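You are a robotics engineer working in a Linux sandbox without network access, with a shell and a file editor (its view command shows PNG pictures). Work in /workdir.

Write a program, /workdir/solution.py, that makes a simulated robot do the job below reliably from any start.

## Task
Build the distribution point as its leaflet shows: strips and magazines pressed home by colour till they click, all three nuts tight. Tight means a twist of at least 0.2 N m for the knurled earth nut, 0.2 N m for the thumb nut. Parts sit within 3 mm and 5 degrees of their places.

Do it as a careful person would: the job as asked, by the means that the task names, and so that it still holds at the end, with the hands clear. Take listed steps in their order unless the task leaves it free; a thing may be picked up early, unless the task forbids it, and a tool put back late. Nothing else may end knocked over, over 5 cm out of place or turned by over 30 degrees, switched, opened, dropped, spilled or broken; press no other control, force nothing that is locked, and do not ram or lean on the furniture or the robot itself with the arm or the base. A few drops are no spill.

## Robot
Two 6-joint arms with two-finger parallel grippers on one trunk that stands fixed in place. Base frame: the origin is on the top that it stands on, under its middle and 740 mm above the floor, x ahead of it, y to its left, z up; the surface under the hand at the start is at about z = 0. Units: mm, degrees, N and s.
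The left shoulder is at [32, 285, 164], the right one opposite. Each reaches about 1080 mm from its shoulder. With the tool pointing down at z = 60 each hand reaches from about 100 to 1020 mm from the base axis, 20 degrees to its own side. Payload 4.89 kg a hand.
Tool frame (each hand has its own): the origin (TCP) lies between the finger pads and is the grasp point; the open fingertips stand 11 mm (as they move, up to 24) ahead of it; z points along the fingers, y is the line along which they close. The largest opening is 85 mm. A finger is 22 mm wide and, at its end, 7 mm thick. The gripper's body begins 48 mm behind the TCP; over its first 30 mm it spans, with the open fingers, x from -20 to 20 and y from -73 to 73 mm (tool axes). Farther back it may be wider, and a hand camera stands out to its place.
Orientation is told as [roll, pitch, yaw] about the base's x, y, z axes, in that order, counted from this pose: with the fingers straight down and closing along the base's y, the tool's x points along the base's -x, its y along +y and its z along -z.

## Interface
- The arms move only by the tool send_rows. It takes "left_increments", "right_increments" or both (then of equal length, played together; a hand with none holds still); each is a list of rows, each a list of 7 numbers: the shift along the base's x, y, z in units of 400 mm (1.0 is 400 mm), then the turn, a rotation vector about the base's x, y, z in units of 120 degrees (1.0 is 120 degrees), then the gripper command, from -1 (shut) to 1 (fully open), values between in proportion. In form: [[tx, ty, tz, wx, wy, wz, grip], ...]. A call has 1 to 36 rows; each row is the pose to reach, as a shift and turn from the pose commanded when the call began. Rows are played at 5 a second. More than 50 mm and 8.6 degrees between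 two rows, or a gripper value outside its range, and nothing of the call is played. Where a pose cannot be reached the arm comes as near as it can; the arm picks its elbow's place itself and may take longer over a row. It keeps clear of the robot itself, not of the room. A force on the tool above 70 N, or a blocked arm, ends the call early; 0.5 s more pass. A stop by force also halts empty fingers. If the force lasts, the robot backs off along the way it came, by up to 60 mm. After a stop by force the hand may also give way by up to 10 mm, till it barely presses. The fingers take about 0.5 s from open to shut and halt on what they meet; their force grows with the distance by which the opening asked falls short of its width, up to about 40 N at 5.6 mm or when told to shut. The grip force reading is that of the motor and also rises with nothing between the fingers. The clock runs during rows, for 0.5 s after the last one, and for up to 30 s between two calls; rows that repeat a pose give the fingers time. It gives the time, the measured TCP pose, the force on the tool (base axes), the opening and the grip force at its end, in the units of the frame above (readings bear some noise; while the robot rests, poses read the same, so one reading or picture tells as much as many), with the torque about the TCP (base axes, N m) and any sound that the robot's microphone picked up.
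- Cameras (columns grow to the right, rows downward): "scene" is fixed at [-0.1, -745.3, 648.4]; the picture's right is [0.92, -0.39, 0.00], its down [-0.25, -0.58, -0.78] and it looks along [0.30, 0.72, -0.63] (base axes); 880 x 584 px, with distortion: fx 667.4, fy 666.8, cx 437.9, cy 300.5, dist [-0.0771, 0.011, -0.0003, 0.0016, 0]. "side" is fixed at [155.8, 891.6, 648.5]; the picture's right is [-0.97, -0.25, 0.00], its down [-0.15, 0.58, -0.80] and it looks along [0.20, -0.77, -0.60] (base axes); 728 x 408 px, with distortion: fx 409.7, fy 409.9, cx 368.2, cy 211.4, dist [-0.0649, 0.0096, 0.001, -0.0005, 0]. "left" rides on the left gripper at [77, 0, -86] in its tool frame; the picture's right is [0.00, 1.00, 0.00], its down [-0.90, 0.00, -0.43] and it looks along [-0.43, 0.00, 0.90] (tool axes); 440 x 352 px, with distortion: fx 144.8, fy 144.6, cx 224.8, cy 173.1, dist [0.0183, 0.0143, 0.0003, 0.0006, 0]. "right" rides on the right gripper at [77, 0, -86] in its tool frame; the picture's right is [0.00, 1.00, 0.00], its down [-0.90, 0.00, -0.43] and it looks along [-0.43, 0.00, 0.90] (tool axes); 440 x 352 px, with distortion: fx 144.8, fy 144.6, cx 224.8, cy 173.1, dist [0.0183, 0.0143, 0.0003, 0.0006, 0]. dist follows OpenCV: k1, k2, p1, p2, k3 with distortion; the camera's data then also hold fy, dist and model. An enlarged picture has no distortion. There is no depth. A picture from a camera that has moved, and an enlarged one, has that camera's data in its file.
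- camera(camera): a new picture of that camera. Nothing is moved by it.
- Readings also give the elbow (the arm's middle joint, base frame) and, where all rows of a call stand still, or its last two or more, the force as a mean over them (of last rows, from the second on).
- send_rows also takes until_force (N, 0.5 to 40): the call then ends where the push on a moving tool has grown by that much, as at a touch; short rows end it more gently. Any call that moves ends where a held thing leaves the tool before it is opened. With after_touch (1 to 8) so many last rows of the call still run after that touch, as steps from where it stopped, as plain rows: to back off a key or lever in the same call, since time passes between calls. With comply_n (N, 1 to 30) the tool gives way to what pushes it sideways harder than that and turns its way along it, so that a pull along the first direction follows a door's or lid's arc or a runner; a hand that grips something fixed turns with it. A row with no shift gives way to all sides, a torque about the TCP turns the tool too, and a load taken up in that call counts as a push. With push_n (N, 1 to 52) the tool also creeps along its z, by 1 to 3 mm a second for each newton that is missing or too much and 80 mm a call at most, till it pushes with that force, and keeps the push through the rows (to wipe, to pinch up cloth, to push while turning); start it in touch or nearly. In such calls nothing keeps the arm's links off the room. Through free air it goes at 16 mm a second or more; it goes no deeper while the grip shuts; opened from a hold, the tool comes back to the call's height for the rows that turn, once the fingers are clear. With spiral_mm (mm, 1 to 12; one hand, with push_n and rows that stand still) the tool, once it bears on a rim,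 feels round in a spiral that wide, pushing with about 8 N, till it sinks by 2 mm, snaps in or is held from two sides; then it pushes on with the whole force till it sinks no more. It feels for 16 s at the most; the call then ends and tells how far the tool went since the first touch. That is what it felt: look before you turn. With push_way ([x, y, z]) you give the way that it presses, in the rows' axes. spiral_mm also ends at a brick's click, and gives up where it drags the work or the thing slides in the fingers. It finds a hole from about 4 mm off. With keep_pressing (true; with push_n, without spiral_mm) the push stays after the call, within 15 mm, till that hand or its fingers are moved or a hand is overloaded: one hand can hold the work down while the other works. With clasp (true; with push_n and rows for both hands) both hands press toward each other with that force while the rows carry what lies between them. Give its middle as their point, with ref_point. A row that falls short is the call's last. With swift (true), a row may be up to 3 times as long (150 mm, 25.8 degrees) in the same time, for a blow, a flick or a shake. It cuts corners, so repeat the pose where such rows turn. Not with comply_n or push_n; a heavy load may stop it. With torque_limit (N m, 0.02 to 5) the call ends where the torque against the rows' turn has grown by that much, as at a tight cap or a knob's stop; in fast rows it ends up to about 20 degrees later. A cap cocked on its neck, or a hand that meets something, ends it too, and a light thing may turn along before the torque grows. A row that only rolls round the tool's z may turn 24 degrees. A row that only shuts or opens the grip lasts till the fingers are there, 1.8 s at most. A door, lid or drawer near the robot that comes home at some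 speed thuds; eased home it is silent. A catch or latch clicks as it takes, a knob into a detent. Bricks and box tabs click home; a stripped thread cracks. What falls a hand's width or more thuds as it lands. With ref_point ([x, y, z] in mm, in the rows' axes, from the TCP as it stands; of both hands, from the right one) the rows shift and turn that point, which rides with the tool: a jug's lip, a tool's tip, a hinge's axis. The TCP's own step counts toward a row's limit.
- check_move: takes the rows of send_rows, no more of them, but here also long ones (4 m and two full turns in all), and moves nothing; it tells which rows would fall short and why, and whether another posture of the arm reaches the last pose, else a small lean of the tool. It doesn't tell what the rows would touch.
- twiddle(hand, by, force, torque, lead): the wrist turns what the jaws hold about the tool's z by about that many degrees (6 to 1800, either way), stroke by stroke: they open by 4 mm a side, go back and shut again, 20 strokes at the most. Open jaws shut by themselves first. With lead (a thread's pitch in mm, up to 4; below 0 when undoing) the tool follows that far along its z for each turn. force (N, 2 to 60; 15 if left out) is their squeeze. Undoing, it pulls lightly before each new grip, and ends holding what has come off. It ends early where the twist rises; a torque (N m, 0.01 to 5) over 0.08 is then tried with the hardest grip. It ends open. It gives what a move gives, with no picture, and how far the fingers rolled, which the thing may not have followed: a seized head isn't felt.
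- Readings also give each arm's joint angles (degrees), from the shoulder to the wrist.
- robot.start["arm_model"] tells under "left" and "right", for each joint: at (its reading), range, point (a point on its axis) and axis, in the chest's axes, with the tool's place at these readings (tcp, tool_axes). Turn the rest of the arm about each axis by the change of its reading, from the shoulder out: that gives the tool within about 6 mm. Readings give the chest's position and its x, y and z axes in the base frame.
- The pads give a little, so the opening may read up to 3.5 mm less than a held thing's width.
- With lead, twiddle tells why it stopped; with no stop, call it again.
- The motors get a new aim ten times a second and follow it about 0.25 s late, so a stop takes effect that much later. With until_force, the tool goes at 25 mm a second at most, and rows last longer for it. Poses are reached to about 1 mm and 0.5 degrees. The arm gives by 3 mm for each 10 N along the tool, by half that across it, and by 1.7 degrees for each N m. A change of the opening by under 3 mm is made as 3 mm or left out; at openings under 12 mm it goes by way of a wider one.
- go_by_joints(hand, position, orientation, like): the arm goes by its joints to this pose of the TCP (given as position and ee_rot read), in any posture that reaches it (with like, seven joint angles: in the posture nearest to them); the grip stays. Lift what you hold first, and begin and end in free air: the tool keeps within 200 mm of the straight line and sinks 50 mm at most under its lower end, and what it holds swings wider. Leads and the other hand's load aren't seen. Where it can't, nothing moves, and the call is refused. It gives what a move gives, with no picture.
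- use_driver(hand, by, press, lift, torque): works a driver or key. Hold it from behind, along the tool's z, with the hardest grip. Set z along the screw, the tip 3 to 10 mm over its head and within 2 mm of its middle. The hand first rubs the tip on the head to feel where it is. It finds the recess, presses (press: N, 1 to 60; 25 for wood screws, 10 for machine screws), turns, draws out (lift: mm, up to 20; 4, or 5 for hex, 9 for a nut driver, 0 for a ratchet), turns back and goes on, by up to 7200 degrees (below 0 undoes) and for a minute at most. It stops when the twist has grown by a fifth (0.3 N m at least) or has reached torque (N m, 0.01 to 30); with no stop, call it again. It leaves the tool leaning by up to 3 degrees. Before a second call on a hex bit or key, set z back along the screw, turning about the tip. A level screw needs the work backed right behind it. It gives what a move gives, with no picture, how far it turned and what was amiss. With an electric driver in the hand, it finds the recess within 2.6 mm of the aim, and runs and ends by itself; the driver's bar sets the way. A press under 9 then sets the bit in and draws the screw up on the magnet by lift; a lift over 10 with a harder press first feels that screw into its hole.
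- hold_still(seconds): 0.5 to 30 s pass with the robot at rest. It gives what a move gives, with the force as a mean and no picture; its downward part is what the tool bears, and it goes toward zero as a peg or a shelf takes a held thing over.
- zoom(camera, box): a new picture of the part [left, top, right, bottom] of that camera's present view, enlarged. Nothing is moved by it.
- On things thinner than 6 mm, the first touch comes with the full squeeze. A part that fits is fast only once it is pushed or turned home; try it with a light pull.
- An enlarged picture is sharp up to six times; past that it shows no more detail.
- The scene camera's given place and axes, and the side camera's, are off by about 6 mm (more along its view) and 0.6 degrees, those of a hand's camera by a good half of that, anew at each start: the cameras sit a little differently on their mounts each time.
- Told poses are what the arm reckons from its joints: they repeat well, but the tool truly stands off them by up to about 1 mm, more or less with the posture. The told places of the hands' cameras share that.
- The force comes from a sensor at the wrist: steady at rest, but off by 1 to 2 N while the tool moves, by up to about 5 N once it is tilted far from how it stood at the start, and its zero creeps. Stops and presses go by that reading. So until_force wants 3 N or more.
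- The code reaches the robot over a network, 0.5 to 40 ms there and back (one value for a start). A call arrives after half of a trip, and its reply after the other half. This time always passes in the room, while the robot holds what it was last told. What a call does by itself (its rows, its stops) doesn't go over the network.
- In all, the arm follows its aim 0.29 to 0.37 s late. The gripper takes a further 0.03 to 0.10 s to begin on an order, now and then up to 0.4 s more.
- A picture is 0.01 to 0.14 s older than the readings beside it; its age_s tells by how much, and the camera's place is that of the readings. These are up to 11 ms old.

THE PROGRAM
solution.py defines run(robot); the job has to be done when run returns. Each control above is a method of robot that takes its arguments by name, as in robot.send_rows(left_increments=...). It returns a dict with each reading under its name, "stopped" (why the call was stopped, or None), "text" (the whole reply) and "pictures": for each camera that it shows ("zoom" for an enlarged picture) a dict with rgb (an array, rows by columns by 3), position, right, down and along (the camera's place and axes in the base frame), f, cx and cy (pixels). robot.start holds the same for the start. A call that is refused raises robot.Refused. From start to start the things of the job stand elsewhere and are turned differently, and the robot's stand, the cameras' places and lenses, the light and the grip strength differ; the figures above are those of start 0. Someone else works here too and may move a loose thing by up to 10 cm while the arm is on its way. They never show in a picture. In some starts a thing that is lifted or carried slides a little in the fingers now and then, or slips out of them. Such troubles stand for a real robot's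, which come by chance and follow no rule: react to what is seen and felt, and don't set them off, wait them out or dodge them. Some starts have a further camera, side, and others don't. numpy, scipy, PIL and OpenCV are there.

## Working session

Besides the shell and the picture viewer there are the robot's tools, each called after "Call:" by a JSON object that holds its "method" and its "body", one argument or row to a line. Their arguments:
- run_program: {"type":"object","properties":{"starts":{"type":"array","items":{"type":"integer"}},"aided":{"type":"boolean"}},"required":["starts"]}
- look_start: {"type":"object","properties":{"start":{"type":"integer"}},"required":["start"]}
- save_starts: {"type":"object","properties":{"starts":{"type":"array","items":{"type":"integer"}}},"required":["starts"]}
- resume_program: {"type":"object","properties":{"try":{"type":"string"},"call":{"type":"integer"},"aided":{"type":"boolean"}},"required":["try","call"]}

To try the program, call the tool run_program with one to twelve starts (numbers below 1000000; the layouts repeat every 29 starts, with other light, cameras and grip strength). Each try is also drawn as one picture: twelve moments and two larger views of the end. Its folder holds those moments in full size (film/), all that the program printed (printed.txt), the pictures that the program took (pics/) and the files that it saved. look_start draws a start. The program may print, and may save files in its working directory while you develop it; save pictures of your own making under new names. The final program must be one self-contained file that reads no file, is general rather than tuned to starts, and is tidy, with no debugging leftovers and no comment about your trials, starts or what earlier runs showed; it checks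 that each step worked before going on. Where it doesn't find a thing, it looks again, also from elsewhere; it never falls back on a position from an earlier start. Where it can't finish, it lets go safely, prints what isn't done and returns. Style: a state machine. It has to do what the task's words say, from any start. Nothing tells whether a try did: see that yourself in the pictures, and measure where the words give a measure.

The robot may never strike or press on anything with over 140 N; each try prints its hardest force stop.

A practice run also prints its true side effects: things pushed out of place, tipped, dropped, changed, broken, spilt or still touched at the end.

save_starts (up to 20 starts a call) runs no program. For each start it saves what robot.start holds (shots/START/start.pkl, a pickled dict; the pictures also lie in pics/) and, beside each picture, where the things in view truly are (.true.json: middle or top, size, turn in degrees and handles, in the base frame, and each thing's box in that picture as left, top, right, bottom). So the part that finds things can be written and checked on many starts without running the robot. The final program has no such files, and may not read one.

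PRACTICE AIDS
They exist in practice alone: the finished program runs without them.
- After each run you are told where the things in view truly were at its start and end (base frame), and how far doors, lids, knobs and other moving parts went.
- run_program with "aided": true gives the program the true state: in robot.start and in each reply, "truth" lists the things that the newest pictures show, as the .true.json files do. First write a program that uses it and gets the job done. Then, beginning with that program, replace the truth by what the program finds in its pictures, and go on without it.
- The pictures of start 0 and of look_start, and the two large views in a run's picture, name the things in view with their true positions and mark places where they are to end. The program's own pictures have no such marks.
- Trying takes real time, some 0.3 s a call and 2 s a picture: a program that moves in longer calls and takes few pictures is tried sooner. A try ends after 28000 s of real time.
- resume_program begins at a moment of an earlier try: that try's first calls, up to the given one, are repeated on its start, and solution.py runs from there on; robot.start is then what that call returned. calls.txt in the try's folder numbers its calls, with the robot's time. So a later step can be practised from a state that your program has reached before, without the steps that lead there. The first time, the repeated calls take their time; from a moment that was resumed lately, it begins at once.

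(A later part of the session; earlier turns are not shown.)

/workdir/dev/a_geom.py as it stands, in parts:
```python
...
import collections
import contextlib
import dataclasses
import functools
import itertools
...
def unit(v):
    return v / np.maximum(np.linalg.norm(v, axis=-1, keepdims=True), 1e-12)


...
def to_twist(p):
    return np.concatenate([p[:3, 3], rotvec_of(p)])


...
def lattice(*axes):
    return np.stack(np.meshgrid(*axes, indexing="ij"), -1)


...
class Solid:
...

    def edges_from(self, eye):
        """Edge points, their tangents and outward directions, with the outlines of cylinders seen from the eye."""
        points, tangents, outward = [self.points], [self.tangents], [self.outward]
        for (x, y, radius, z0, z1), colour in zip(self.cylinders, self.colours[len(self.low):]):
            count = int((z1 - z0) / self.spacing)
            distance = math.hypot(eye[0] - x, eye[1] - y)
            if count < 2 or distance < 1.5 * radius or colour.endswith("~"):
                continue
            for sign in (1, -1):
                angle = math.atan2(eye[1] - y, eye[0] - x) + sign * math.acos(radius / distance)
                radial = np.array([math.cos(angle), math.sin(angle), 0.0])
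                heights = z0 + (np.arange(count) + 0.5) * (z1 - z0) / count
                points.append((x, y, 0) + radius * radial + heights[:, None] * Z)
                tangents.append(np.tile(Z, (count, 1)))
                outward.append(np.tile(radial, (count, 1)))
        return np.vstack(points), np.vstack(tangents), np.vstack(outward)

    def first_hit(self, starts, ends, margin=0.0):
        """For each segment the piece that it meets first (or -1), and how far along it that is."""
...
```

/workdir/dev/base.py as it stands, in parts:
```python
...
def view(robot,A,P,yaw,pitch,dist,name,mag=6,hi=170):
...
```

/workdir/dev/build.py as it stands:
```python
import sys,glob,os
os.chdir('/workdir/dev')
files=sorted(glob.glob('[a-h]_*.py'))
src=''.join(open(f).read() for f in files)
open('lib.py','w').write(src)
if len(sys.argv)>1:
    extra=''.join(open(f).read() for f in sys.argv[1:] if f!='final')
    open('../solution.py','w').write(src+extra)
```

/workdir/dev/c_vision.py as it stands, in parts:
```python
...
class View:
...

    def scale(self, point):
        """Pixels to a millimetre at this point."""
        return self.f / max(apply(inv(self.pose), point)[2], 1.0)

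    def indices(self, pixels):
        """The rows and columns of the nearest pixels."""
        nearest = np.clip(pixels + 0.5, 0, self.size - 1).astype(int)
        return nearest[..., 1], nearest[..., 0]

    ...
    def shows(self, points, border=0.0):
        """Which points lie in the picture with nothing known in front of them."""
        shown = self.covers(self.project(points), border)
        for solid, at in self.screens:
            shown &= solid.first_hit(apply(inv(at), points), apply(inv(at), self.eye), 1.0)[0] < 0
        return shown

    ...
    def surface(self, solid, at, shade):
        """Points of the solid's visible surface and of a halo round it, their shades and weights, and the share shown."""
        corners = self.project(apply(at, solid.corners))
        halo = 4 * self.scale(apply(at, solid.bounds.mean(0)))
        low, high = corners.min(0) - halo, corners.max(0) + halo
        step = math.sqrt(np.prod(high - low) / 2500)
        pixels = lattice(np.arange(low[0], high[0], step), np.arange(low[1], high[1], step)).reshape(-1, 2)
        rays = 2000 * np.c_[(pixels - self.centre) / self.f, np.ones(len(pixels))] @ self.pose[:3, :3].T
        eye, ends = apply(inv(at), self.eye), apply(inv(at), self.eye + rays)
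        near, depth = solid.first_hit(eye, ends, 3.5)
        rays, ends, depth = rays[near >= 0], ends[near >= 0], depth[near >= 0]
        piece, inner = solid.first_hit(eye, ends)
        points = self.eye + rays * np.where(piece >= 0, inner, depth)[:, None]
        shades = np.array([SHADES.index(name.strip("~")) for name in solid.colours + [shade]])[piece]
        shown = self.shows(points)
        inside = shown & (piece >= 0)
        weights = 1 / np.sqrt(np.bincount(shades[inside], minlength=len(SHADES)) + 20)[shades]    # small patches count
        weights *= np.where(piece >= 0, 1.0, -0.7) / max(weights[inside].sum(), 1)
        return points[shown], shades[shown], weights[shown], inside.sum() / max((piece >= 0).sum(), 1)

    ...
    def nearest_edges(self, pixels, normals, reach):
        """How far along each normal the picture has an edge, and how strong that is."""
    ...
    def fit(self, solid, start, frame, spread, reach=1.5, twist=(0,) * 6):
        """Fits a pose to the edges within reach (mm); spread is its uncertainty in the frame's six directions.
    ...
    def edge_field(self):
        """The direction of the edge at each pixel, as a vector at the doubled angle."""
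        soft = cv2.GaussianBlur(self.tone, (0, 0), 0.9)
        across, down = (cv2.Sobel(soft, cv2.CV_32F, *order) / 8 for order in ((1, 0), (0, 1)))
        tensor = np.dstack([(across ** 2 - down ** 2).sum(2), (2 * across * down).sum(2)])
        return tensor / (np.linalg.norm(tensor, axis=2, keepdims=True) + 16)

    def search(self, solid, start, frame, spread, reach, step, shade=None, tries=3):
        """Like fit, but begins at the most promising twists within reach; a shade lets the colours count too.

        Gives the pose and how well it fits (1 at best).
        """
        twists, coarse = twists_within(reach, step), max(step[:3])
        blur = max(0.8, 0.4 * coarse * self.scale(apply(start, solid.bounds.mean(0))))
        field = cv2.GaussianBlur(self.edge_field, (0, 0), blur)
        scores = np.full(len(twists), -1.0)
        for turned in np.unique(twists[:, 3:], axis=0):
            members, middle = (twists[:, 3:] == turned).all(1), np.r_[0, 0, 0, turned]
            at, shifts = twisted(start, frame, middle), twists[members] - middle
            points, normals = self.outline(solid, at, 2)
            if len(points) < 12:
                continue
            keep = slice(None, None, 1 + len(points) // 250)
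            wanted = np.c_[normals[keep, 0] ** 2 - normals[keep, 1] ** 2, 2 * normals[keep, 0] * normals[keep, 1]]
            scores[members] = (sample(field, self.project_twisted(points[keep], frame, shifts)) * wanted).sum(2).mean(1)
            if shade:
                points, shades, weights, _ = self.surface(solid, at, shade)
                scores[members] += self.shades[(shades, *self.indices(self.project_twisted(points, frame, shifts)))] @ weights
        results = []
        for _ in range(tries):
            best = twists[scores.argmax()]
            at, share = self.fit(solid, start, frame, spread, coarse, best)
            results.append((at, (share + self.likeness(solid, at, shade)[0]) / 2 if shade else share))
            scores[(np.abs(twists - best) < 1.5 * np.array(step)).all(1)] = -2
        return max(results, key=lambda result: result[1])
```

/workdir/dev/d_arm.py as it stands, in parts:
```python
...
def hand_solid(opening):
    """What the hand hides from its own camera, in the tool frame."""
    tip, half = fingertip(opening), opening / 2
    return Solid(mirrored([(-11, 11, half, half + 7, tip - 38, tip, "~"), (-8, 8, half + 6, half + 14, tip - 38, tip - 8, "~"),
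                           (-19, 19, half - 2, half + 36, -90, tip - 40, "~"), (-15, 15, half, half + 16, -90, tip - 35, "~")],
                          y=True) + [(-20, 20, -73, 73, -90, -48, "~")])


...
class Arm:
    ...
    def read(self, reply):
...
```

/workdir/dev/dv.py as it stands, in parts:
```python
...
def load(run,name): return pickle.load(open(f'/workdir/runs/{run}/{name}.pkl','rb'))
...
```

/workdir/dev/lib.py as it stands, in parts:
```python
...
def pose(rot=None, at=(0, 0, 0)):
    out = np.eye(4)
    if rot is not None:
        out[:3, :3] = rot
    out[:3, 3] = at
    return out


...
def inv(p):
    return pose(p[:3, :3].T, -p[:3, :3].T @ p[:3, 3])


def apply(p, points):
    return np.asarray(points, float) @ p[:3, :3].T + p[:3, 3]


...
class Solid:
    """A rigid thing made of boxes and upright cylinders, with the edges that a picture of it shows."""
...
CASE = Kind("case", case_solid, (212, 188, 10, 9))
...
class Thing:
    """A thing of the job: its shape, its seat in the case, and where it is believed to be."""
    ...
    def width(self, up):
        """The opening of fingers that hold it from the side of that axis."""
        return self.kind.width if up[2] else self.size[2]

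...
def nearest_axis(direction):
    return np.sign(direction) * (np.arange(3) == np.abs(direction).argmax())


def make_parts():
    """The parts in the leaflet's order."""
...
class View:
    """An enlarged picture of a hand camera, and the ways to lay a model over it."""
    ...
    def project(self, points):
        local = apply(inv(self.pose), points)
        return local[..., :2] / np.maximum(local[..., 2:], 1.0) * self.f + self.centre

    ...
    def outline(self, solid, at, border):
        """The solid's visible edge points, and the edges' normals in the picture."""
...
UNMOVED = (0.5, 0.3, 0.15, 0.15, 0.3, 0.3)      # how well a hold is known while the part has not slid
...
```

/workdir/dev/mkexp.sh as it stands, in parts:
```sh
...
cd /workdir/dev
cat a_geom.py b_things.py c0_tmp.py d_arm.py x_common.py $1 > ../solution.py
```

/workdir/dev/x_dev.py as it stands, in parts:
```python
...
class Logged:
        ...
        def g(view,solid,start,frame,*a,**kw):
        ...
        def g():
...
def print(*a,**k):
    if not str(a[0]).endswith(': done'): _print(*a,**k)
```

View /workdir/pics/m.png

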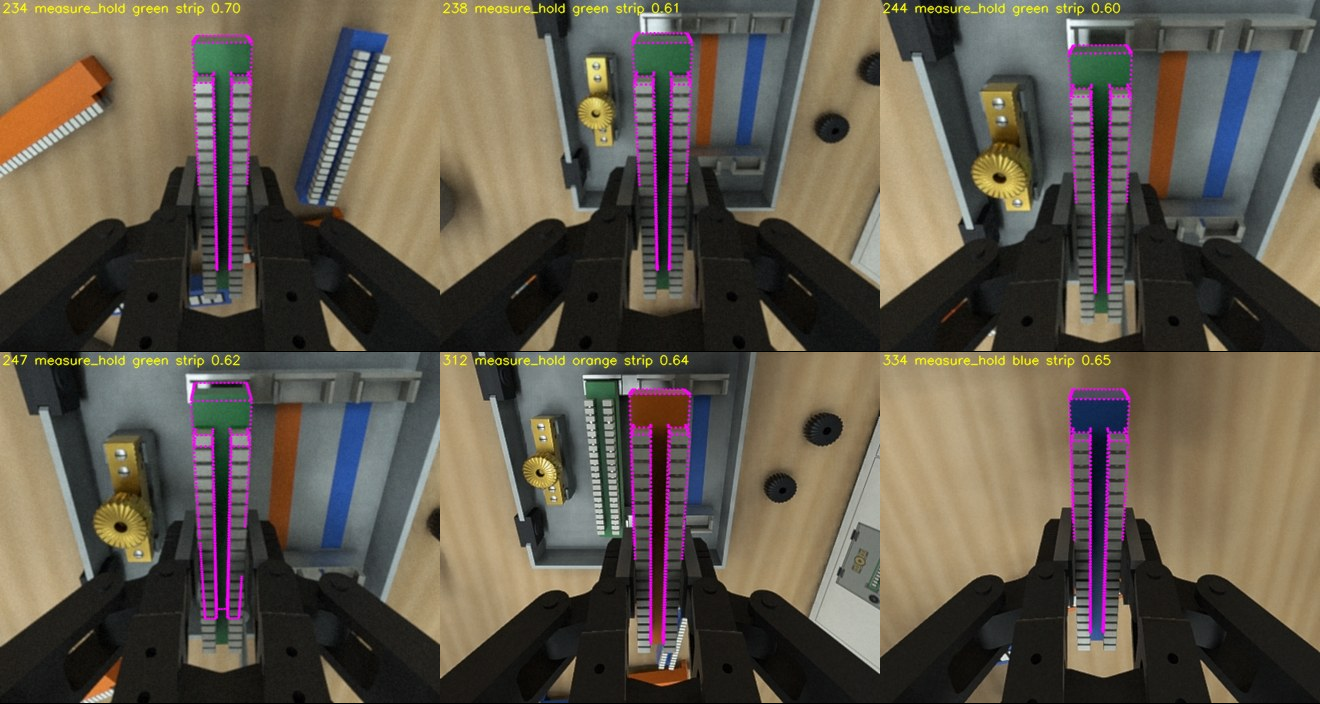

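```bash
cd /workdir/dev; cat > fv.py <<'EOF'
# load fits.pkl records as Views
import pickle,sys,numpy as np,cv2
sys.path.insert(0,'/workdir/dev')
from lib import *
def records(run):
    out=[]
    with open(f'/workdir/runs/{run}/fits.pkl','rb') as f:
        while True:
            try: out.append(pickle.load(f))
            except Exception: break
    return out
def view_of(r,screens=True):
    c=r['cam']; v=View(dict(rgb=cv2.imdecode(r['rgb'],1),f=r['f'],cx=r['centre'][0],cy=r['centre'][1],right=c[:3,0],down=c[:3,1],along=c[:3,2],position=c[:3,3]),np.eye(4))
    v.free=cv2.imdecode(r['free'],0)
    if screens: v.screens=[(Solid([(l[0],h[0],l[1],h[1],l[2],h[2],'~') for l,h in zip(lo,hi)]),p) for lo,hi,p in r['screens']]
    return v
THINGS={t.name:t for t in [Thing('case',CASE,'grey')]+make_parts()}
def f1(v): return '['+' '.join('%5.1f'%x for x in v)+']'
def draw(view,solid,at,text='',z=1):
    im=np.ascontiguousarray(view.rgb[:,:,::-1]); im=cv2.resize(im,None,fx=z,fy=z,interpolation=cv2.INTER_CUBIC)
    if at is not None:
        P,_=view.outline(solid,at,0)
        for u in (view.project(P)+0.5)*z-0.5: cv2.circle(im,(int(u[0]*16),int(u[1]*16)),8,(255,0,255),-1,cv2.LINE_AA,4)
    cv2.putText(im,text,(2,12),0,0.42,(0,255,255),1,cv2.LINE_AA); return im
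def mont(ims,c,out='/workdir/pics/m.png'):
    h=max(i.shape[0] for i in ims); w=max(i.shape[1] for i in ims)
    M=np.zeros(((len(ims)+c-1)//c*h,c*w,3),np.uint8)
    for i,im in enumerate(ims): M[i//c*h:i//c*h+im.shape[0],i%c*w:i%c*w+im.shape[1]]=im
    cv2.imwrite(out,M)
EOF
cat > t2.py <<'EOF'
from fv import *
R={r['k']:r for r in records('019_start0')}
r=R[114]; v=view_of(r); T=inv(r['tool'])
for px in [(222,312),(222,305),(200,305),(245,305),(185,290),(190,250),(258,290)]:
    d=np.r_[(np.array(px)-v.centre)/v.f,1]@v.pose[:3,:3].T; e=apply(T,v.eye); d=T[:3,:3]@d
    print(px,[f1(e+d*(x-e[0])/d[0]) for x in (20,0,-20)])
ims=[]
for k in (165,109):
    r=R[k]; v=view_of(r); im=draw(v,None,None,'',3); g=(np.clip((im/255.)**0.55,0,1)*255).astype(np.uint8); ims.append(g[:,330:990])
mont(ims,2)
EOF
python3 t2.py
```

```text
(222, 312) ['[ 20.0   0.0 -55.6]', '[  0.0  -0.0 -43.2]', '[-20.0  -0.1 -30.9]']
(222, 305) ['[ 20.0   0.0 -54.2]', '[  0.0  -0.0 -41.3]', '[-20.0  -0.1 -28.5]']
(200, 305) ['[ 20.0  -4.4 -54.2]', '[  0.0  -6.0 -41.3]', '[-20.0  -7.7 -28.5]']
(245, 305) ['[ 20.0   4.6 -54.2]', '[  0.0   6.2 -41.4]', '[-20.0   7.8 -28.5]']
(185, 290) ['[ 20.0  -7.8 -51.0]', '[  0.0 -10.6 -37.0]', '[-20.0 -13.5 -23.0]']
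(190, 250) ['[ 20.0  -7.8 -40.6]', '[  0.0 -10.7 -22.9]', '[-20.0 -13.6  -5.1]']
(258, 290) ['[ 20.0   7.6 -51.0]', '[  0.0  10.3 -37.0]', '[-20.0  12.9 -23.1]']
```

View /workdir/pics/m.png

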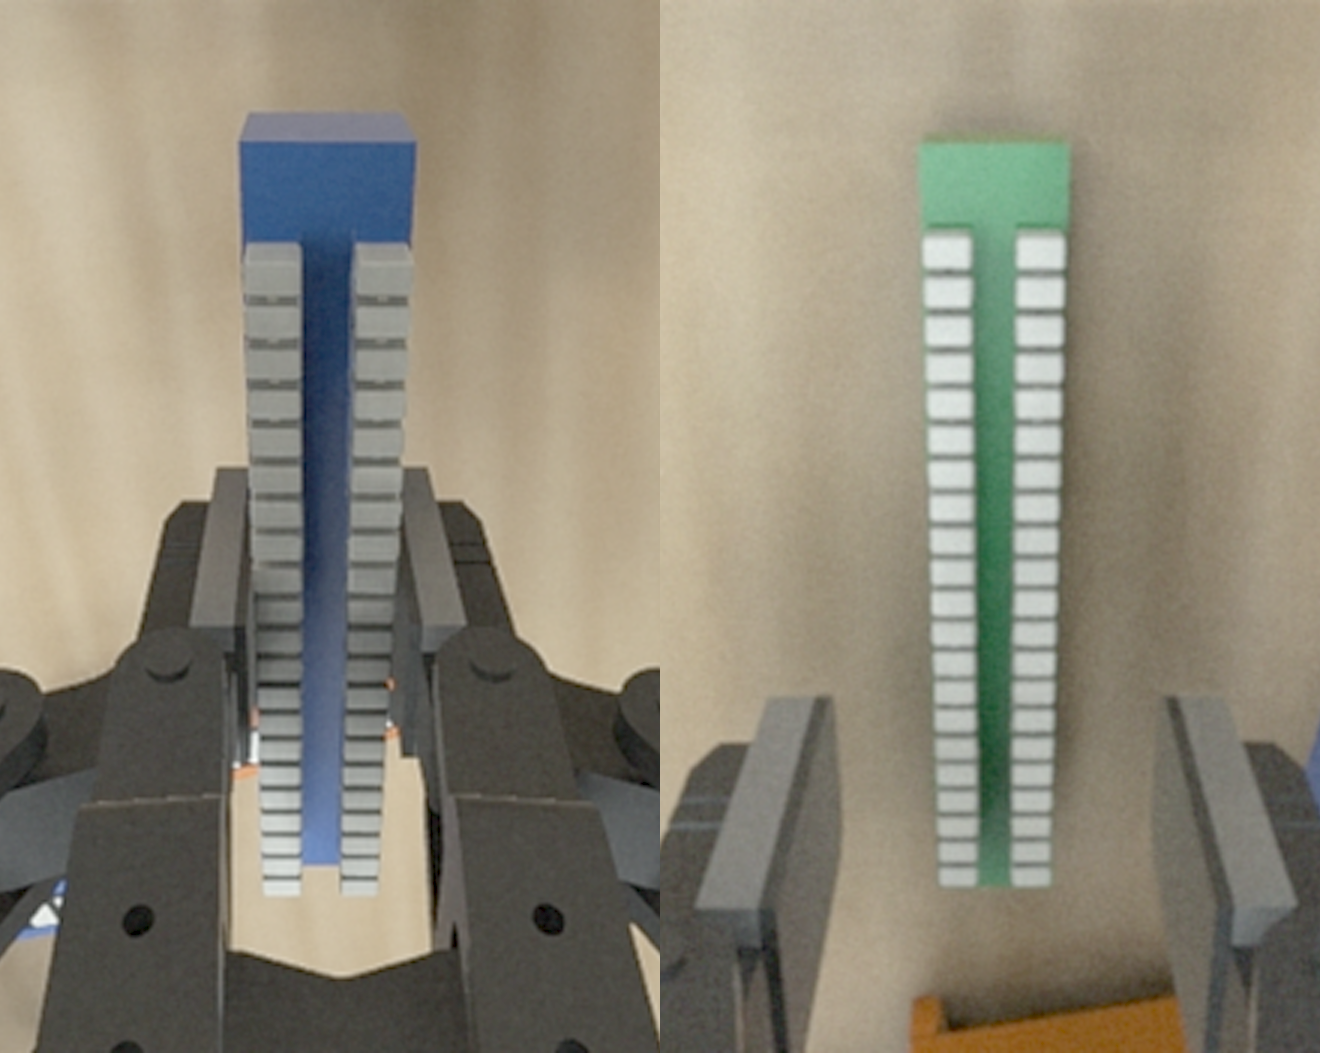

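```bash
cd /workdir/dev; python3 - <<'EOF'
import re
s=open('d_arm.py').read()
s=s.replace('[(-20, 20, -73, 73, -90, -48, "~")]','[(-20, 20, -73, 73, -90, -57, "~")]')
open('d_arm.py','w').write(s)
s=open('c_vision.py').read()
s=s.replace('''        rays = 2000 * np.c_[(pixels - self.centre) / self.f, np.ones(len(pixels))] @ self.pose[:3, :3].T
        eye, ends''','''        rays = self.rays(pixels)
        eye, ends''')
s=s.replace('''    def scale(self, point):''','''    def rays(self, pixels):
        """The lines of sight through the pixels, each as a long vector from the eye."""
        return 2000 * np.c_[(pixels - self.centre) / self.f, np.ones(len(pixels))] @ self.pose[:3, :3].T

    def scale(self, point):''')
s=s.replace('''    def search(self, solid,''','''    def trace(self, solid, at):
        """A copy of the solid that has the edges which this picture shows on it."""
        grid = lattice(*[np.arange(4.0, n - 4, 3) for n in self.size]).reshape(-1, 2)
        eye = apply(inv(at), self.eye)
        grid = grid[solid.first_hit(eye, apply(inv(at), self.eye + self.rays(grid)), 1.0)[0] >= 0]
        field = self.edge_field[self.indices(grid)]
        angle = np.arctan2(field[:, 1], field[:, 0]) / 2
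        normals = np.c_[np.cos(angle), np.sin(angle)]
        offsets, strength = self.nearest_edges(grid, normals, 1.5)
        pixels = grid + offsets[:, None] * normals
        rays, beside = (self.rays(p) for p in (pixels, pixels + normals[:, ::-1] * (1, -1)))
        depth = solid.first_hit(eye, apply(inv(at), self.eye + rays), 0.4)[1]
        clear = np.isfinite(depth) & (strength > 3) & (np.linalg.norm(field, axis=1) > 0.3)
        points = self.eye + rays[clear] * depth[clear, None]
        shown = self.shows(points)
        return solid.with_edges(apply(inv(at), points[shown]), unit(beside - rays)[clear][shown] @ at[:3, :3])

    def search(self, solid,''')
open('c_vision.py','w').write(s)
s=open('a_geom.py').read()
s=s.replace('''    def edges_from(self, eye):''','''    def with_edges(self, points, tangents):
        """The same shape with no other edges than these."""
        twin = copy.copy(self)
        twin.points, twin.tangents, twin.outward, twin.spacing = points, tangents, 0 * points, math.inf
        return twin

    def edges_from(self, eye):''')
s=s.replace('import contextlib\n','import contextlib\nimport copy\n')
open('a_geom.py','w').write(s)
EOF
python3 build.py
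cat > t3.py <<'EOF'
from fv import *
import time
ims=[]
for run in sys.argv[1:]:
    R=[r for r in records(run) if r['caller']=='measure_hold']; last=None
    for r in R:
        t=THINGS[r['name']]; v=view_of(r,False); tool=r['frame']
        w=t.width(nearest_axis(-(inv(tool)@r['start'])[2,:3])); v.screens=[(hand_solid(round(w)),tool)]
        key=(r['name'],r['side'])
        if key!=last:
            last=key; at=v.fit(t.solid,r['start'],tool,UNMOVED)[0]; tr=v.trace(t.solid,at); hold=inv(tool)@at
            print(run,key,'points',len(tr.points)); ims.append(draw(v,tr,at,r['name'])); continue
        c=time.time(); guess=tool@hold
        at,q=v.search(tr,guess,tool,(8,0.8,8,0.5,8,0.5),(15,0,15,0,12,0),(1.5,1,1.5,1,3,1))
        at2,q2=v.fit(tr,guess,tool,(8,0.8,8,0.5,8,0.5))
        at3,q3=v.search(t.solid,guess,tool,(8,0.8,8,0.5,8,0.5),(15,0,15,0,12,0),(1.5,1,1.5,1,3,1),t.halo)
        d=lambda a: f1(to_twist(inv(tool)@a@inv(hold)))
        print('  ',r['k'],'search %.2f'%q,d(at),' fit %.2f'%q2,d(at2),' model %.2f'%q3,d(at3))
mont(ims[:12],4)
EOF
python3 t3.py 019_start0 019_start1 019_start2 019_start10
```

```text
019_start0 ('earth bar', 'right') points 612
   49 search 0.68 [  0.0  -0.0   0.1  -0.1  -0.1   0.0]  fit 0.68 [  0.0  -0.0   0.1  -0.1  -0.1   0.0]  model 0.79 [ -0.0  -0.0   0.5  -0.3  -0.4  -0.0]
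   51 search 0.68 [  0.2   0.0  -0.4   0.0   0.3  -0.2]  fit 0.68 [  0.2   0.0  -0.3  -0.0   0.2  -0.1]  model 0.80 [  0.4  -0.1  -0.9  -0.1   0.5  -0.2]
019_start0 ('earth nut', 'right') points 734
   61 search 0.72 [  0.2   0.0  -0.3   0.1  -0.3   0.0]  fit 0.72 [  0.2   0.0  -0.3   0.1  -0.3   0.0]  model 0.81 [ -1.6  -0.1  -0.1   0.2   5.1  -0.0]
   63 search 0.68 [  0.2  -0.0  -0.2  -0.0  -0.5   0.1]  fit 0.69 [  0.2  -0.0  -0.2  -0.0  -0.5   0.1]  model 0.81 [  0.0   0.0  -0.3   0.4   1.0  -0.0]
   65 search 0.70 [  0.2   0.0  -0.3   0.1  -0.1   0.2]  fit 0.71 [  0.2   0.0  -0.3   0.1  -0.1   0.2]  model 0.80 [ -1.0   0.1   0.9   0.4   1.2  -0.0]
   69 search 0.72 [  0.2   0.0  -0.3   0.1  -0.1   0.1]  fit 0.72 [  0.2   0.0  -0.3   0.1  -0.1   0.1]  model 0.79 [ -0.7   0.1   0.3   0.4   1.9  -0.0]
019_start0 ('first grommet', 'right') points 612
   80 search 0.81 [ -0.0   0.0   0.1  -0.0  -0.2  -0.0]  fit 0.81 [ -0.0   0.0   0.1   0.0  -0.1  -0.1]  model 0.92 [ -0.0  -0.2   0.1  -0.7  -0.1  -0.2]
   82 search 0.84 [  0.1  -0.1  -0.1  -0.1  -0.2   0.1]  fit 0.83 [  0.1  -0.1  -0.1  -0.0   0.0   0.1]  model 0.90 [  0.0  -0.2   0.0  -0.8  -0.1  -0.2]
019_start0 ('second grommet', 'right') points 601
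   93 search 0.84 [  0.1  -0.0  -0.2  -0.0   0.3  -0.0]  fit 0.84 [  0.1  -0.0  -0.2  -0.0   0.3  -0.0]  model 0.87 [  2.7  -0.1  -0.5  -0.4  -6.6  -0.3]
   95 search 0.82 [  0.1  -0.0  -0.2   0.0   0.1   0.1]  fit 0.82 [  0.1  -0.0  -0.2   0.0   0.1   0.1]  model 0.86 [  1.0   0.0  -0.4   0.2  -2.1   0.1]
   97 search 0.75 [ -0.6   0.0  -0.6   0.1   3.2   0.1]  fit 0.71 [  0.1  -0.0  -0.3  -0.0   0.4   0.1]  model 0.89 [  0.4   0.0  -0.7   0.0   0.1   0.0]
   100 search 0.73 [ -0.7   0.0  -0.9   0.1   3.9   0.1]  fit 0.72 [  0.1  -0.1  -0.1  -0.1  -0.2   0.1]  model 0.88 [  1.8   0.1  -0.4   0.4  -4.2   0.3]
   103 search 0.77 [  0.1  -0.0  -0.1  -0.0  -0.2  -0.0]  fit 0.77 [  0.1  -0.0  -0.1  -0.0  -0.2  -0.0]  model 0.88 [  2.0  -0.0  -0.4   0.1  -4.8   0.1]
019_start0 ('green strip', 'right') points 855
   114 search 0.83 [  0.0  -0.0  -0.0   0.0   0.0   0.0]  fit 0.83 [  0.0  -0.0  -0.0   0.0   0.0   0.0]  model 0.62 [ -0.4   0.1   4.0   0.1   3.0  -0.1]
   115 search 0.77 [  0.0   0.1  -0.1  -0.0   0.1  -0.0]  fit 0.77 [  0.0   0.1  -0.1  -0.0   0.1  -0.0]  model 0.57 [ -1.1   0.1   9.8   0.3  12.1  -0.1]
   118 search 0.79 [  0.0   0.0  -0.0  -0.0   0.1  -0.0]  fit 0.79 [  0.0   0.0  -0.0  -0.0   0.1  -0.0]  model 0.59 [  0.0   0.2  -0.5  -0.0   0.2  -0.2]
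   121 search 0.76 [  0.0   0.0  -0.1  -0.0   0.0  -0.0]  fit 0.76 [  0.0   0.0  -0.1  -0.0   0.0  -0.0]  model 0.60 [ -1.5   0.1   7.5   0.6   9.5  -0.1]
   124 search 0.74 [  0.1  -0.0  -0.1   0.0   0.1   0.1]  fit 0.74 [  0.1  -0.0  -0.1   0.0   0.1   0.1]  model 0.59 [ -0.1   0.1   1.0  -0.3   0.7  -0.1]
   128 search 0.75 [ -0.0  -0.1   0.1   0.0  -0.1   0.1]  fit 0.75 [ -0.0  -0.1   0.1   0.0  -0.1   0.1]  model 0.59 [ -0.5  -0.1   4.4   0.2   2.7   0.0]
   129 search 0.76 [ -0.1  -0.0   0.2  -0.1  -0.1   0.1]  fit 0.76 [ -0.1  -0.0   0.2  -0.1  -0.1   0.1]  model 0.59 [ -0.1   0.2   0.9   0.4   0.7  -0.2]
   132 search 0.74 [  0.0  -0.0   0.1  -0.1   0.0   0.1]  fit 0.74 [  0.0  -0.0   0.1  -0.1   0.0   0.1]  model 0.57 [ -0.1   0.2   0.7   1.0   0.9  -0.1]
   135 search 0.75 [  0.1  -0.1   0.0   0.0  -0.0   0.1]  fit 0.75 [  0.1  -0.1   0.0   0.0  -0.0   0.1]  model 0.59 [  0.1   0.1  -0.3   0.5   0.2  -0.1]
   138 search 0.76 [ -0.0  -0.0   0.1  -0.0  -0.1   0.1]  fit 0.76 [ -0.0  -0.0   0.1  -0.0  -0.1   0.1]  model 0.60 [ -0.3   0.1   5.2   0.7   5.0  -0.0]
019_start0 ('orange strip', 'right') points 622
   147 search 0.70 [ -0.2   0.0   0.1   0.1   0.2  -0.0]  fit 0.70 [ -0.2   0.0   0.1   0.1   0.2  -0.0]  model 0.83 [ -2.7  -0.1   1.8   0.1   1.5   0.0]
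019_start0 ('orange strip', 'left') points 921
   155 search 0.76 [ -0.1   0.0  -0.0   0.3   0.0   0.0]  fit 0.76 [ -0.1   0.0  -0.0   0.3   0.0   0.0]  model 0.63 [  0.1   0.1  -1.6  -0.1  -0.5   0.0]
   157 search 0.74 [ -0.0  -0.0  -0.1   0.3   0.1   0.1]  fit 0.74 [ -0.0  -0.0  -0.1   0.3   0.1   0.1]  model 0.63 [ -0.1   0.0   0.4   0.7   0.2   0.2]
019_start0 ('blue strip', 'left') points 896
   168 search 0.80 [  0.0  -0.0  -0.1   0.2   0.1   0.1]  fit 0.80 [  0.0  -0.0  -0.1   0.2   0.1   0.1]  model 0.68 [  0.0   0.0  -0.2  -0.1   0.2  -0.1]
   170 search 0.80 [  0.1  -0.0  -0.1   0.2   0.1   0.1]  fit 0.80 [  0.1  -0.0  -0.1   0.2   0.1   0.1]  model 0.69 [  0.1   0.1  -0.3  -0.0   0.0  -0.0]
019_start0 ('green magazine', 'left') points 561
   179 search 0.62 [  0.1   0.0   0.1   0.1  -0.3   0.0]  fit 0.62 [  0.1   0.0   0.1   0.1  -0.3   0.0]  model 0.85 [  1.7  -0.4   0.4  -2.3  -4.1  -0.3]
019_start0 ('green magazine', 'right') points 872
   186 search 0.75 [ -0.2  -0.2   2.3  -0.3   0.9   0.1]  fit 0.60 [  0.1  -0.2   1.0  -0.1   0.0   0.0]  model 0.74 [  0.5  -0.2   1.5   0.1   1.0   0.0]
   188 search 0.78 [ -0.2  -0.2   2.4  -0.2   0.8   0.1]  fit 0.62 [  0.0  -0.2   1.2  -0.1  -0.0   0.0]  model 0.72 [  0.6  -0.2   1.4   0.0   1.1   0.0]
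   192 search 0.75 [ -0.2  -0.2   2.4  -0.1   0.9   0.1]  fit 0.59 [ -0.0  -0.2   1.2  -0.2  -0.1   0.0]  model 0.74 [ -0.2  -0.2   2.1   0.2   1.0  -0.0]
019_start0 ('orange magazine', 'right') points 851
019_start0 ('orange magazine', 'left') points 886
   209 search 0.83 [  0.2   0.0   0.9   0.0   0.2  -0.1]  fit 0.83 [  0.2   0.0   0.9   0.0   0.2  -0.1]  model 0.85 [  0.6   0.0   0.5  -0.1   0.4  -0.1]
   211 search 0.84 [  0.1   0.0   1.0   0.1   0.1  -0.1]  fit 0.84 [  0.1   0.0   1.0   0.1   0.1  -0.1]  model 0.83 [  0.5  -0.0   0.6   0.0   0.4  -0.1]
019_start0 ('blue magazine', 'left') points 799
   221 search 0.84 [  0.1  -0.1   2.9  -0.4   0.2   0.2]  fit 0.68 [ -0.5  -0.2   1.7  -0.0  -0.7   0.2]  model 0.86 [ -0.1  -0.1   3.3   0.0   0.0   0.2]
   222 search 0.83 [  0.0  -0.1   3.0  -0.3   0.1   0.2]  fit 0.68 [  0.6  -0.3   0.7  -0.1  -0.6   0.3]  model 0.84 [ -0.0  -0.1   3.1   0.0   0.1   0.2]
   226 search 0.83 [  0.0  -0.1   3.1  -0.3   0.1   0.2]  fit 0.69 [  0.5  -0.2   0.8  -0.2  -0.6   0.2]  model 0.84 [ -0.0  -0.1   3.1   0.0   0.1   0.2]
019_start0 ('cover', 'right') points 518
   237 search 0.89 [  0.0   0.0   0.0   0.0   0.0  -0.1]  fit 0.89 [  0.0   0.0   0.0   0.0   0.0  -0.1]  model 0.85 [  0.1  -0.1   0.0  -0.1  -0.0  -0.0]
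   239 search 0.86 [  0.0  -0.1   0.0  -0.0  -0.0  -0.1]  fit 0.86 [  0.0  -0.1   0.0  -0.0  -0.0  -0.1]  model 0.81 [ -0.1  -0.2   0.2  -0.1   0.1  -0.0]
019_start0 ('first thumb nut', 'right') points 840
   250 search 0.73 [  0.0   0.0  -0.1   0.0   0.1   0.0]  fit 0.73 [  0.0   0.0  -0.1   0.0   0.1   0.0]  model 0.49 [ -0.1  -0.0  -0.7   0.0   2.3  -0.0]
   252 search 0.75 [  0.0  -0.0   0.3  -0.0  -0.7   0.1]  fit 0.75 [ -0.0  -0.0   0.3   0.0  -0.6   0.1]  model 0.85 [ -6.5   0.4   9.1   0.4  -2.0  -0.0]
   254 search 0.78 [  0.1  -0.0   0.1  -0.1  -0.6   0.1]  fit 0.78 [  0.1  -0.0   0.1  -0.1  -0.6   0.1]  model 0.81 [ -7.5  -0.4  10.6  -0.7  -3.6  -0.0]
   256 search 0.78 [  0.1  -0.0  -0.3  -0.1   0.2  -0.1]  fit 0.78 [  0.2  -0.0  -0.3  -0.1  -0.0  -0.0]  model 0.85 [ -5.4  -0.1   6.6  -0.1  -0.1   0.0]
   258 search 0.77 [  0.1  -0.0  -0.1  -0.0  -0.1   0.1]  fit 0.77 [  0.1  -0.0  -0.1  -0.0  -0.1   0.1]  model 0.83 [ -5.7   0.0   7.0   0.1  -0.1  -0.0]
   259 search 0.78 [  0.1   0.0  -0.1   0.0  -0.1  -0.1]  fit 0.78 [  0.1   0.0  -0.1   0.0  -0.1  -0.1]  model 0.84 [ -7.6   0.1  10.5   0.1  -3.1   0.0]
   263 search 0.77 [  0.1  -0.0  -0.1  -0.1  -0.3   0.1]  fit 0.77 [  0.1  -0.0  -0.1  -0.1  -0.3   0.1]  model 0.83 [ -7.2   0.3   9.4   0.3  -2.2  -0.0]
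   266 search 0.77 [  0.1   0.0  -0.2   0.0   0.1  -0.1]  fit 0.77 [  0.1   0.0  -0.2   0.0  -0.1  -0.0]  model 0.82 [ -5.3  -0.2   6.4  -0.3   0.1   0.0]
   269 search 0.75 [  0.1  -0.1  -0.3  -0.2   0.4   0.1]  fit 0.75 [  0.3  -0.0   0.0  -0.0  -1.0   0.1]  model 0.85 [ -6.5  -0.2   8.8  -0.6  -2.1  -0.0]
   273 search 0.76 [ -0.1   0.0  -0.0  -0.0   0.1   0.0]  fit 0.76 [ -0.1   0.0  -0.0  -0.0   0.1   0.0]  model 0.86 [ -5.4  -0.2   6.5  -0.3   0.3   0.0]
   275 search 0.75 [ -0.0  -0.0   0.0  -0.1  -0.1   0.2]  fit 0.75 [ -0.0  -0.0   0.0  -0.1  -0.1   0.2]  model 0.84 [ -0.4  -0.1   0.0  -0.2   1.6   0.0]
   277 search 0.72 [ -0.1   0.0  -0.0   0.0   0.2   0.1]  fit 0.72 [ -0.1   0.0  -0.0   0.0   0.2   0.1]  model 0.83 [ -1.3  -0.0  -0.8  -0.3   5.7   0.0]
   280 search 0.78 [ -0.1  -0.0  -0.0  -0.1   0.2   0.1]  fit 0.77 [ -0.0  -0.1  -0.0  -0.2   0.0   0.1]  model 0.87 [ -6.6  -0.2   8.4  -0.4  -0.7   0.0]
   283 search 0.74 [ -0.1   0.0  -0.0  -0.0   0.2  -0.0]  fit 0.74 [ -0.1   0.0  -0.0  -0.0   0.2  -0.0]  model 0.84 [ -4.3  -0.1   4.5   0.1   2.0   0.0]
   287 search 0.76 [ -0.1  -0.0  -0.1  -0.2   0.3   0.0]  fit 0.75 [  0.0  -0.0  -0.1  -0.1   0.1   0.1]  model 0.84 [ -5.8  -0.2   7.3  -0.4  -0.5   0.0]
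019_start1 ('earth bar', 'right') points 523
   60 search 0.75 [  0.1   0.0  -0.1  -0.0   0.1  -0.1]  fit 0.75 [  0.1   0.0  -0.1  -0.0   0.1  -0.1]  model 0.86 [ -0.2  -0.2  -0.1  -0.6   0.5   0.0]
   62 search 0.74 [ -0.0  -0.0   0.0  -0.1   0.0  -0.0]  fit 0.74 [ -0.0  -0.0   0.0  -0.1   0.0  -0.0]  model 0.85 [ -0.4  -0.1   0.3  -0.5   0.3   0.0]
   66 search 0.79 [  0.0   0.0  -0.1   0.0   0.1  -0.1]  fit 0.78 [  0.0   0.0  -0.1   0.0   0.1  -0.1]  model 0.84 [ -0.0  -0.1   0.4  -0.3  -0.5   0.1]
019_start1 ('earth nut', 'right') points 833
   76 search 0.74 [  0.2   0.0  -0.1   0.0  -0.5  -0.0]  fit 0.74 [  0.2   0.0  -0.1   0.0  -0.5  -0.0]  model 0.84 [ -0.1   0.1  -0.4   0.1   1.2  -0.0]
   77 search 0.74 [  0.1   0.0  -0.1   0.1   0.1   0.1]  fit 0.73 [  0.1   0.0  -0.0   0.2  -0.3   0.1]  model 0.80 [ -0.1  -0.0  -0.4  -0.1   1.1   0.0]
019_start2 ('earth bar', 'right') points 431
   58 search 0.81 [  0.0  -0.0   0.1  -0.3  -0.1   0.0]  fit 0.81 [  0.0  -0.0   0.1  -0.3  -0.1   0.0]  model 0.82 [  0.0  -0.2  -0.2  -0.7   0.1   0.0]
   60 search 0.82 [  0.0   0.0   0.0   0.0  -0.1  -0.0]  fit 0.82 [  0.0   0.0   0.0   0.0  -0.1  -0.0]  model 0.83 [  0.1   0.0  -0.3   0.1   0.3  -0.1]
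019_start2 ('earth nut', 'right') points 986
019_start2 ('earth nut', 'left') points 1007
   73 search 0.82 [  0.0   0.0   0.0   0.0  -0.1   0.0]  fit 0.82 [  0.0   0.0   0.0   0.0  -0.1   0.0]  model 0.82 [ -2.6   0.0   1.2   0.6   5.1  -0.1]
   75 search 0.82 [  0.0  -0.0  -0.0  -0.1  -0.1  -0.0]  fit 0.82 [  0.0  -0.0  -0.0  -0.1  -0.1  -0.1]  model 0.82 [ -0.7  -0.2   1.3  -0.6  -0.5  -0.0]
   77 search 0.82 [ -0.0  -0.0   0.0  -0.0   0.1   0.0]  fit 0.82 [ -0.0  -0.0   0.0  -0.0   0.1   0.0]  model 0.83 [ -2.2   0.0   0.4  -0.2   5.7   0.0]
   79 search 0.81 [ -0.1   0.0   0.1   0.0   0.1   0.1]  fit 0.81 [ -0.1   0.0   0.1   0.0   0.1   0.1]  model 0.84 [ -2.5   0.1   1.0  -0.1   5.2   0.0]
   81 search 0.83 [  0.0   0.0  -0.0   0.0  -0.1   0.1]  fit 0.83 [  0.0   0.0  -0.0  -0.0  -0.0   0.1]  model 0.78 [ -1.3   0.1   1.6  -0.1   0.5   0.0]
   84 search 0.82 [ -0.0   0.0   0.0   0.1   0.0   0.0]  fit 0.81 [ -0.0   0.0   0.0   0.1  -0.0   0.0]  model 0.81 [ -5.8  -0.2   6.9   0.0   0.4   0.0]
   87 search 0.81 [  0.0   0.0   0.0  -0.0  -0.2   0.0]  fit 0.81 [  0.0   0.0   0.0   0.0  -0.2   0.0]  model 0.80 [ -1.9  -0.0   3.3  -0.0  -2.0  -0.0]
   90 search 0.82 [  0.1   0.0  -0.1   0.1  -0.0   0.1]  fit 0.81 [  0.0   0.0  -0.1   0.1  -0.0   0.1]  model 0.80 [ -6.3  -0.2   7.7   0.0  -0.6   0.0]
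   94 search 0.82 [  0.0  -0.0  -0.0  -0.1   0.0   0.1]  fit 0.82 [  0.0  -0.0  -0.0  -0.1   0.0   0.1]  model 0.84 [ -0.7   0.1   1.6   0.4  -1.1   0.0]
   96 search 0.83 [ -0.0   0.0   0.1   0.0   0.1   0.2]  fit 0.83 [ -0.1   0.0   0.1   0.0   0.1   0.2]  model 0.85 [ -1.5  -0.0   2.3   0.1  -0.1   0.0]
   98 search 0.83 [  0.0  -0.0  -0.0  -0.0   0.1   0.2]  fit 0.83 [  0.0  -0.0  -0.0  -0.0   0.1   0.2]  model 0.83 [  1.3  -0.0   4.8   0.3 -12.7   0.1]
   99 search 0.83 [  0.1   0.0  -0.1  -0.1  -0.3   0.1]  fit 0.82 [  0.1   0.0  -0.1  -0.1  -0.2   0.1]  model 0.79 [ -1.2  -0.2   3.0  -0.4  -3.0  -0.0]
   103 search 0.83 [  0.1   0.0  -0.1  -0.1  -0.2   0.2]  fit 0.82 [  0.1   0.0  -0.1  -0.1  -0.2   0.2]  model 0.81 [ -5.8  -0.2   6.9  -0.1  -0.2   0.0]
   107 search 0.82 [  0.1  -0.0  -0.1  -0.1  -0.3   0.2]  fit 0.82 [  0.1  -0.0  -0.1  -0.1  -0.3   0.2]  model 0.82 [ -1.7  -0.1   3.4  -0.2  -2.8  -0.0]
019_start10 ('earth bar', 'right') points 414
   46 search 0.84 [  0.1   0.0  -0.1   0.0   0.1  -0.0]  fit 0.83 [  0.1   0.0  -0.1   0.0   0.1  -0.0]  model 0.82 [ -0.8   0.1   1.7   0.0  -1.2   0.2]
   47 search 0.86 [  0.1  -0.0  -0.2  -0.1   0.1  -0.0]  fit 0.86 [  0.1  -0.0  -0.2  -0.1   0.1  -0.0]  model 0.85 [  0.1  -0.1  -0.3  -0.2   0.2  -0.1]
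019_start10 ('earth nut', 'right') points 675
   57 search 0.57 [  2.0   0.2  -4.8   0.2   7.7   0.0]  fit 0.62 [ -0.6   0.0   1.4  -0.2  -2.4   0.3]  model 0.83 [  0.1  -0.2   0.9   0.1  -1.2   0.0]
   58 search 0.63 [ -0.8  -0.0   1.5  -0.2  -2.1  -0.1]  fit 0.63 [ -0.8  -0.0   1.5  -0.2  -2.1  -0.1]  model 0.81 [ -0.3  -0.1   1.6  -0.1  -2.0  -0.0]
   61 search 0.64 [ -0.9  -0.0   1.9  -0.3  -2.5   0.1]  fit 0.64 [ -0.9  -0.0   1.9  -0.3  -2.5   0.1]  model 0.77 [ -1.1   0.0   1.5   0.3   0.4  -0.0]
   64 search 0.62 [ -0.0   0.3   2.8   0.5  -7.1  -0.7]  fit 0.60 [ -0.1  -0.1   0.5  -0.1  -1.5  -0.1]  model 0.76 [ -1.1  -0.0  -0.6   0.2   5.6  -0.0]
   67 search 0.62 [ -0.7   0.1   1.4   0.1  -2.2  -0.0]  fit 0.62 [ -0.7   0.1   1.4   0.1  -2.2  -0.0]  model 0.80 [ -0.3  -0.1   1.6   0.1  -2.0   0.0]
   71 search 0.56 [  4.1   0.1  -6.9   0.2   7.6  -0.0]  fit 0.61 [ -0.6  -0.1   1.3  -0.3  -1.9   0.0]  model 0.83 [ -0.8  -0.0  -1.2  -0.0   6.2   0.0]
   73 search 0.62 [  0.4   0.2   2.8   0.3  -8.4  -0.3]  fit 0.59 [  0.1  -0.1   0.1  -0.1  -0.4  -0.1]  model 0.81 [  0.2  -0.2   0.8  -0.4  -1.6  -0.0]
   76 search 0.62 [  1.8  -0.0  -1.8  -0.0  -0.2  -0.5]  fit 0.60 [ -0.2  -0.0   0.5   0.1  -0.9  -0.4]  model 0.81 [ -0.0   0.1   0.7   0.2  -0.7   0.0]
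   79 search 0.62 [  0.5   0.2   3.1   0.3  -9.3  -0.3]  fit 0.62 [  0.9  -0.2  -1.2  -0.3   1.4  -0.1]  model 0.78 [ -1.0  -0.2  -0.6  -0.2   5.0   0.0]
   83 search 0.61 [  0.6  -0.3  -1.1  -0.5   1.8   0.0]  fit 0.61 [  0.6  -0.3  -1.1  -0.5   1.8   0.0]  model 0.80 [  0.1  -0.1   1.2  -0.5  -2.0  -0.0]
   88 search 0.57 [  1.0  -0.1  -2.4  -0.3   4.5  -0.2]  fit 0.60 [ -0.7  -0.1   2.0  -0.5  -3.4   0.3]  model 0.82 [ -1.5  -0.1  -0.1  -0.2   5.1   0.0]
   89 search 0.62 [ -0.6   0.1   1.2   0.1  -1.7  -0.3]  fit 0.62 [ -0.6   0.1   1.2   0.1  -1.7  -0.3]  model 0.80 [ -0.1  -0.0   1.6  -0.1  -2.3  -0.0]
   92 search 0.62 [ -0.4   0.1   1.9   0.0  -3.8  -0.1]  fit 0.61 [  0.3  -0.1   0.4  -0.2  -1.7   0.2]  model 0.76 [  0.2   0.2   1.3   0.3  -2.1   0.0]
```

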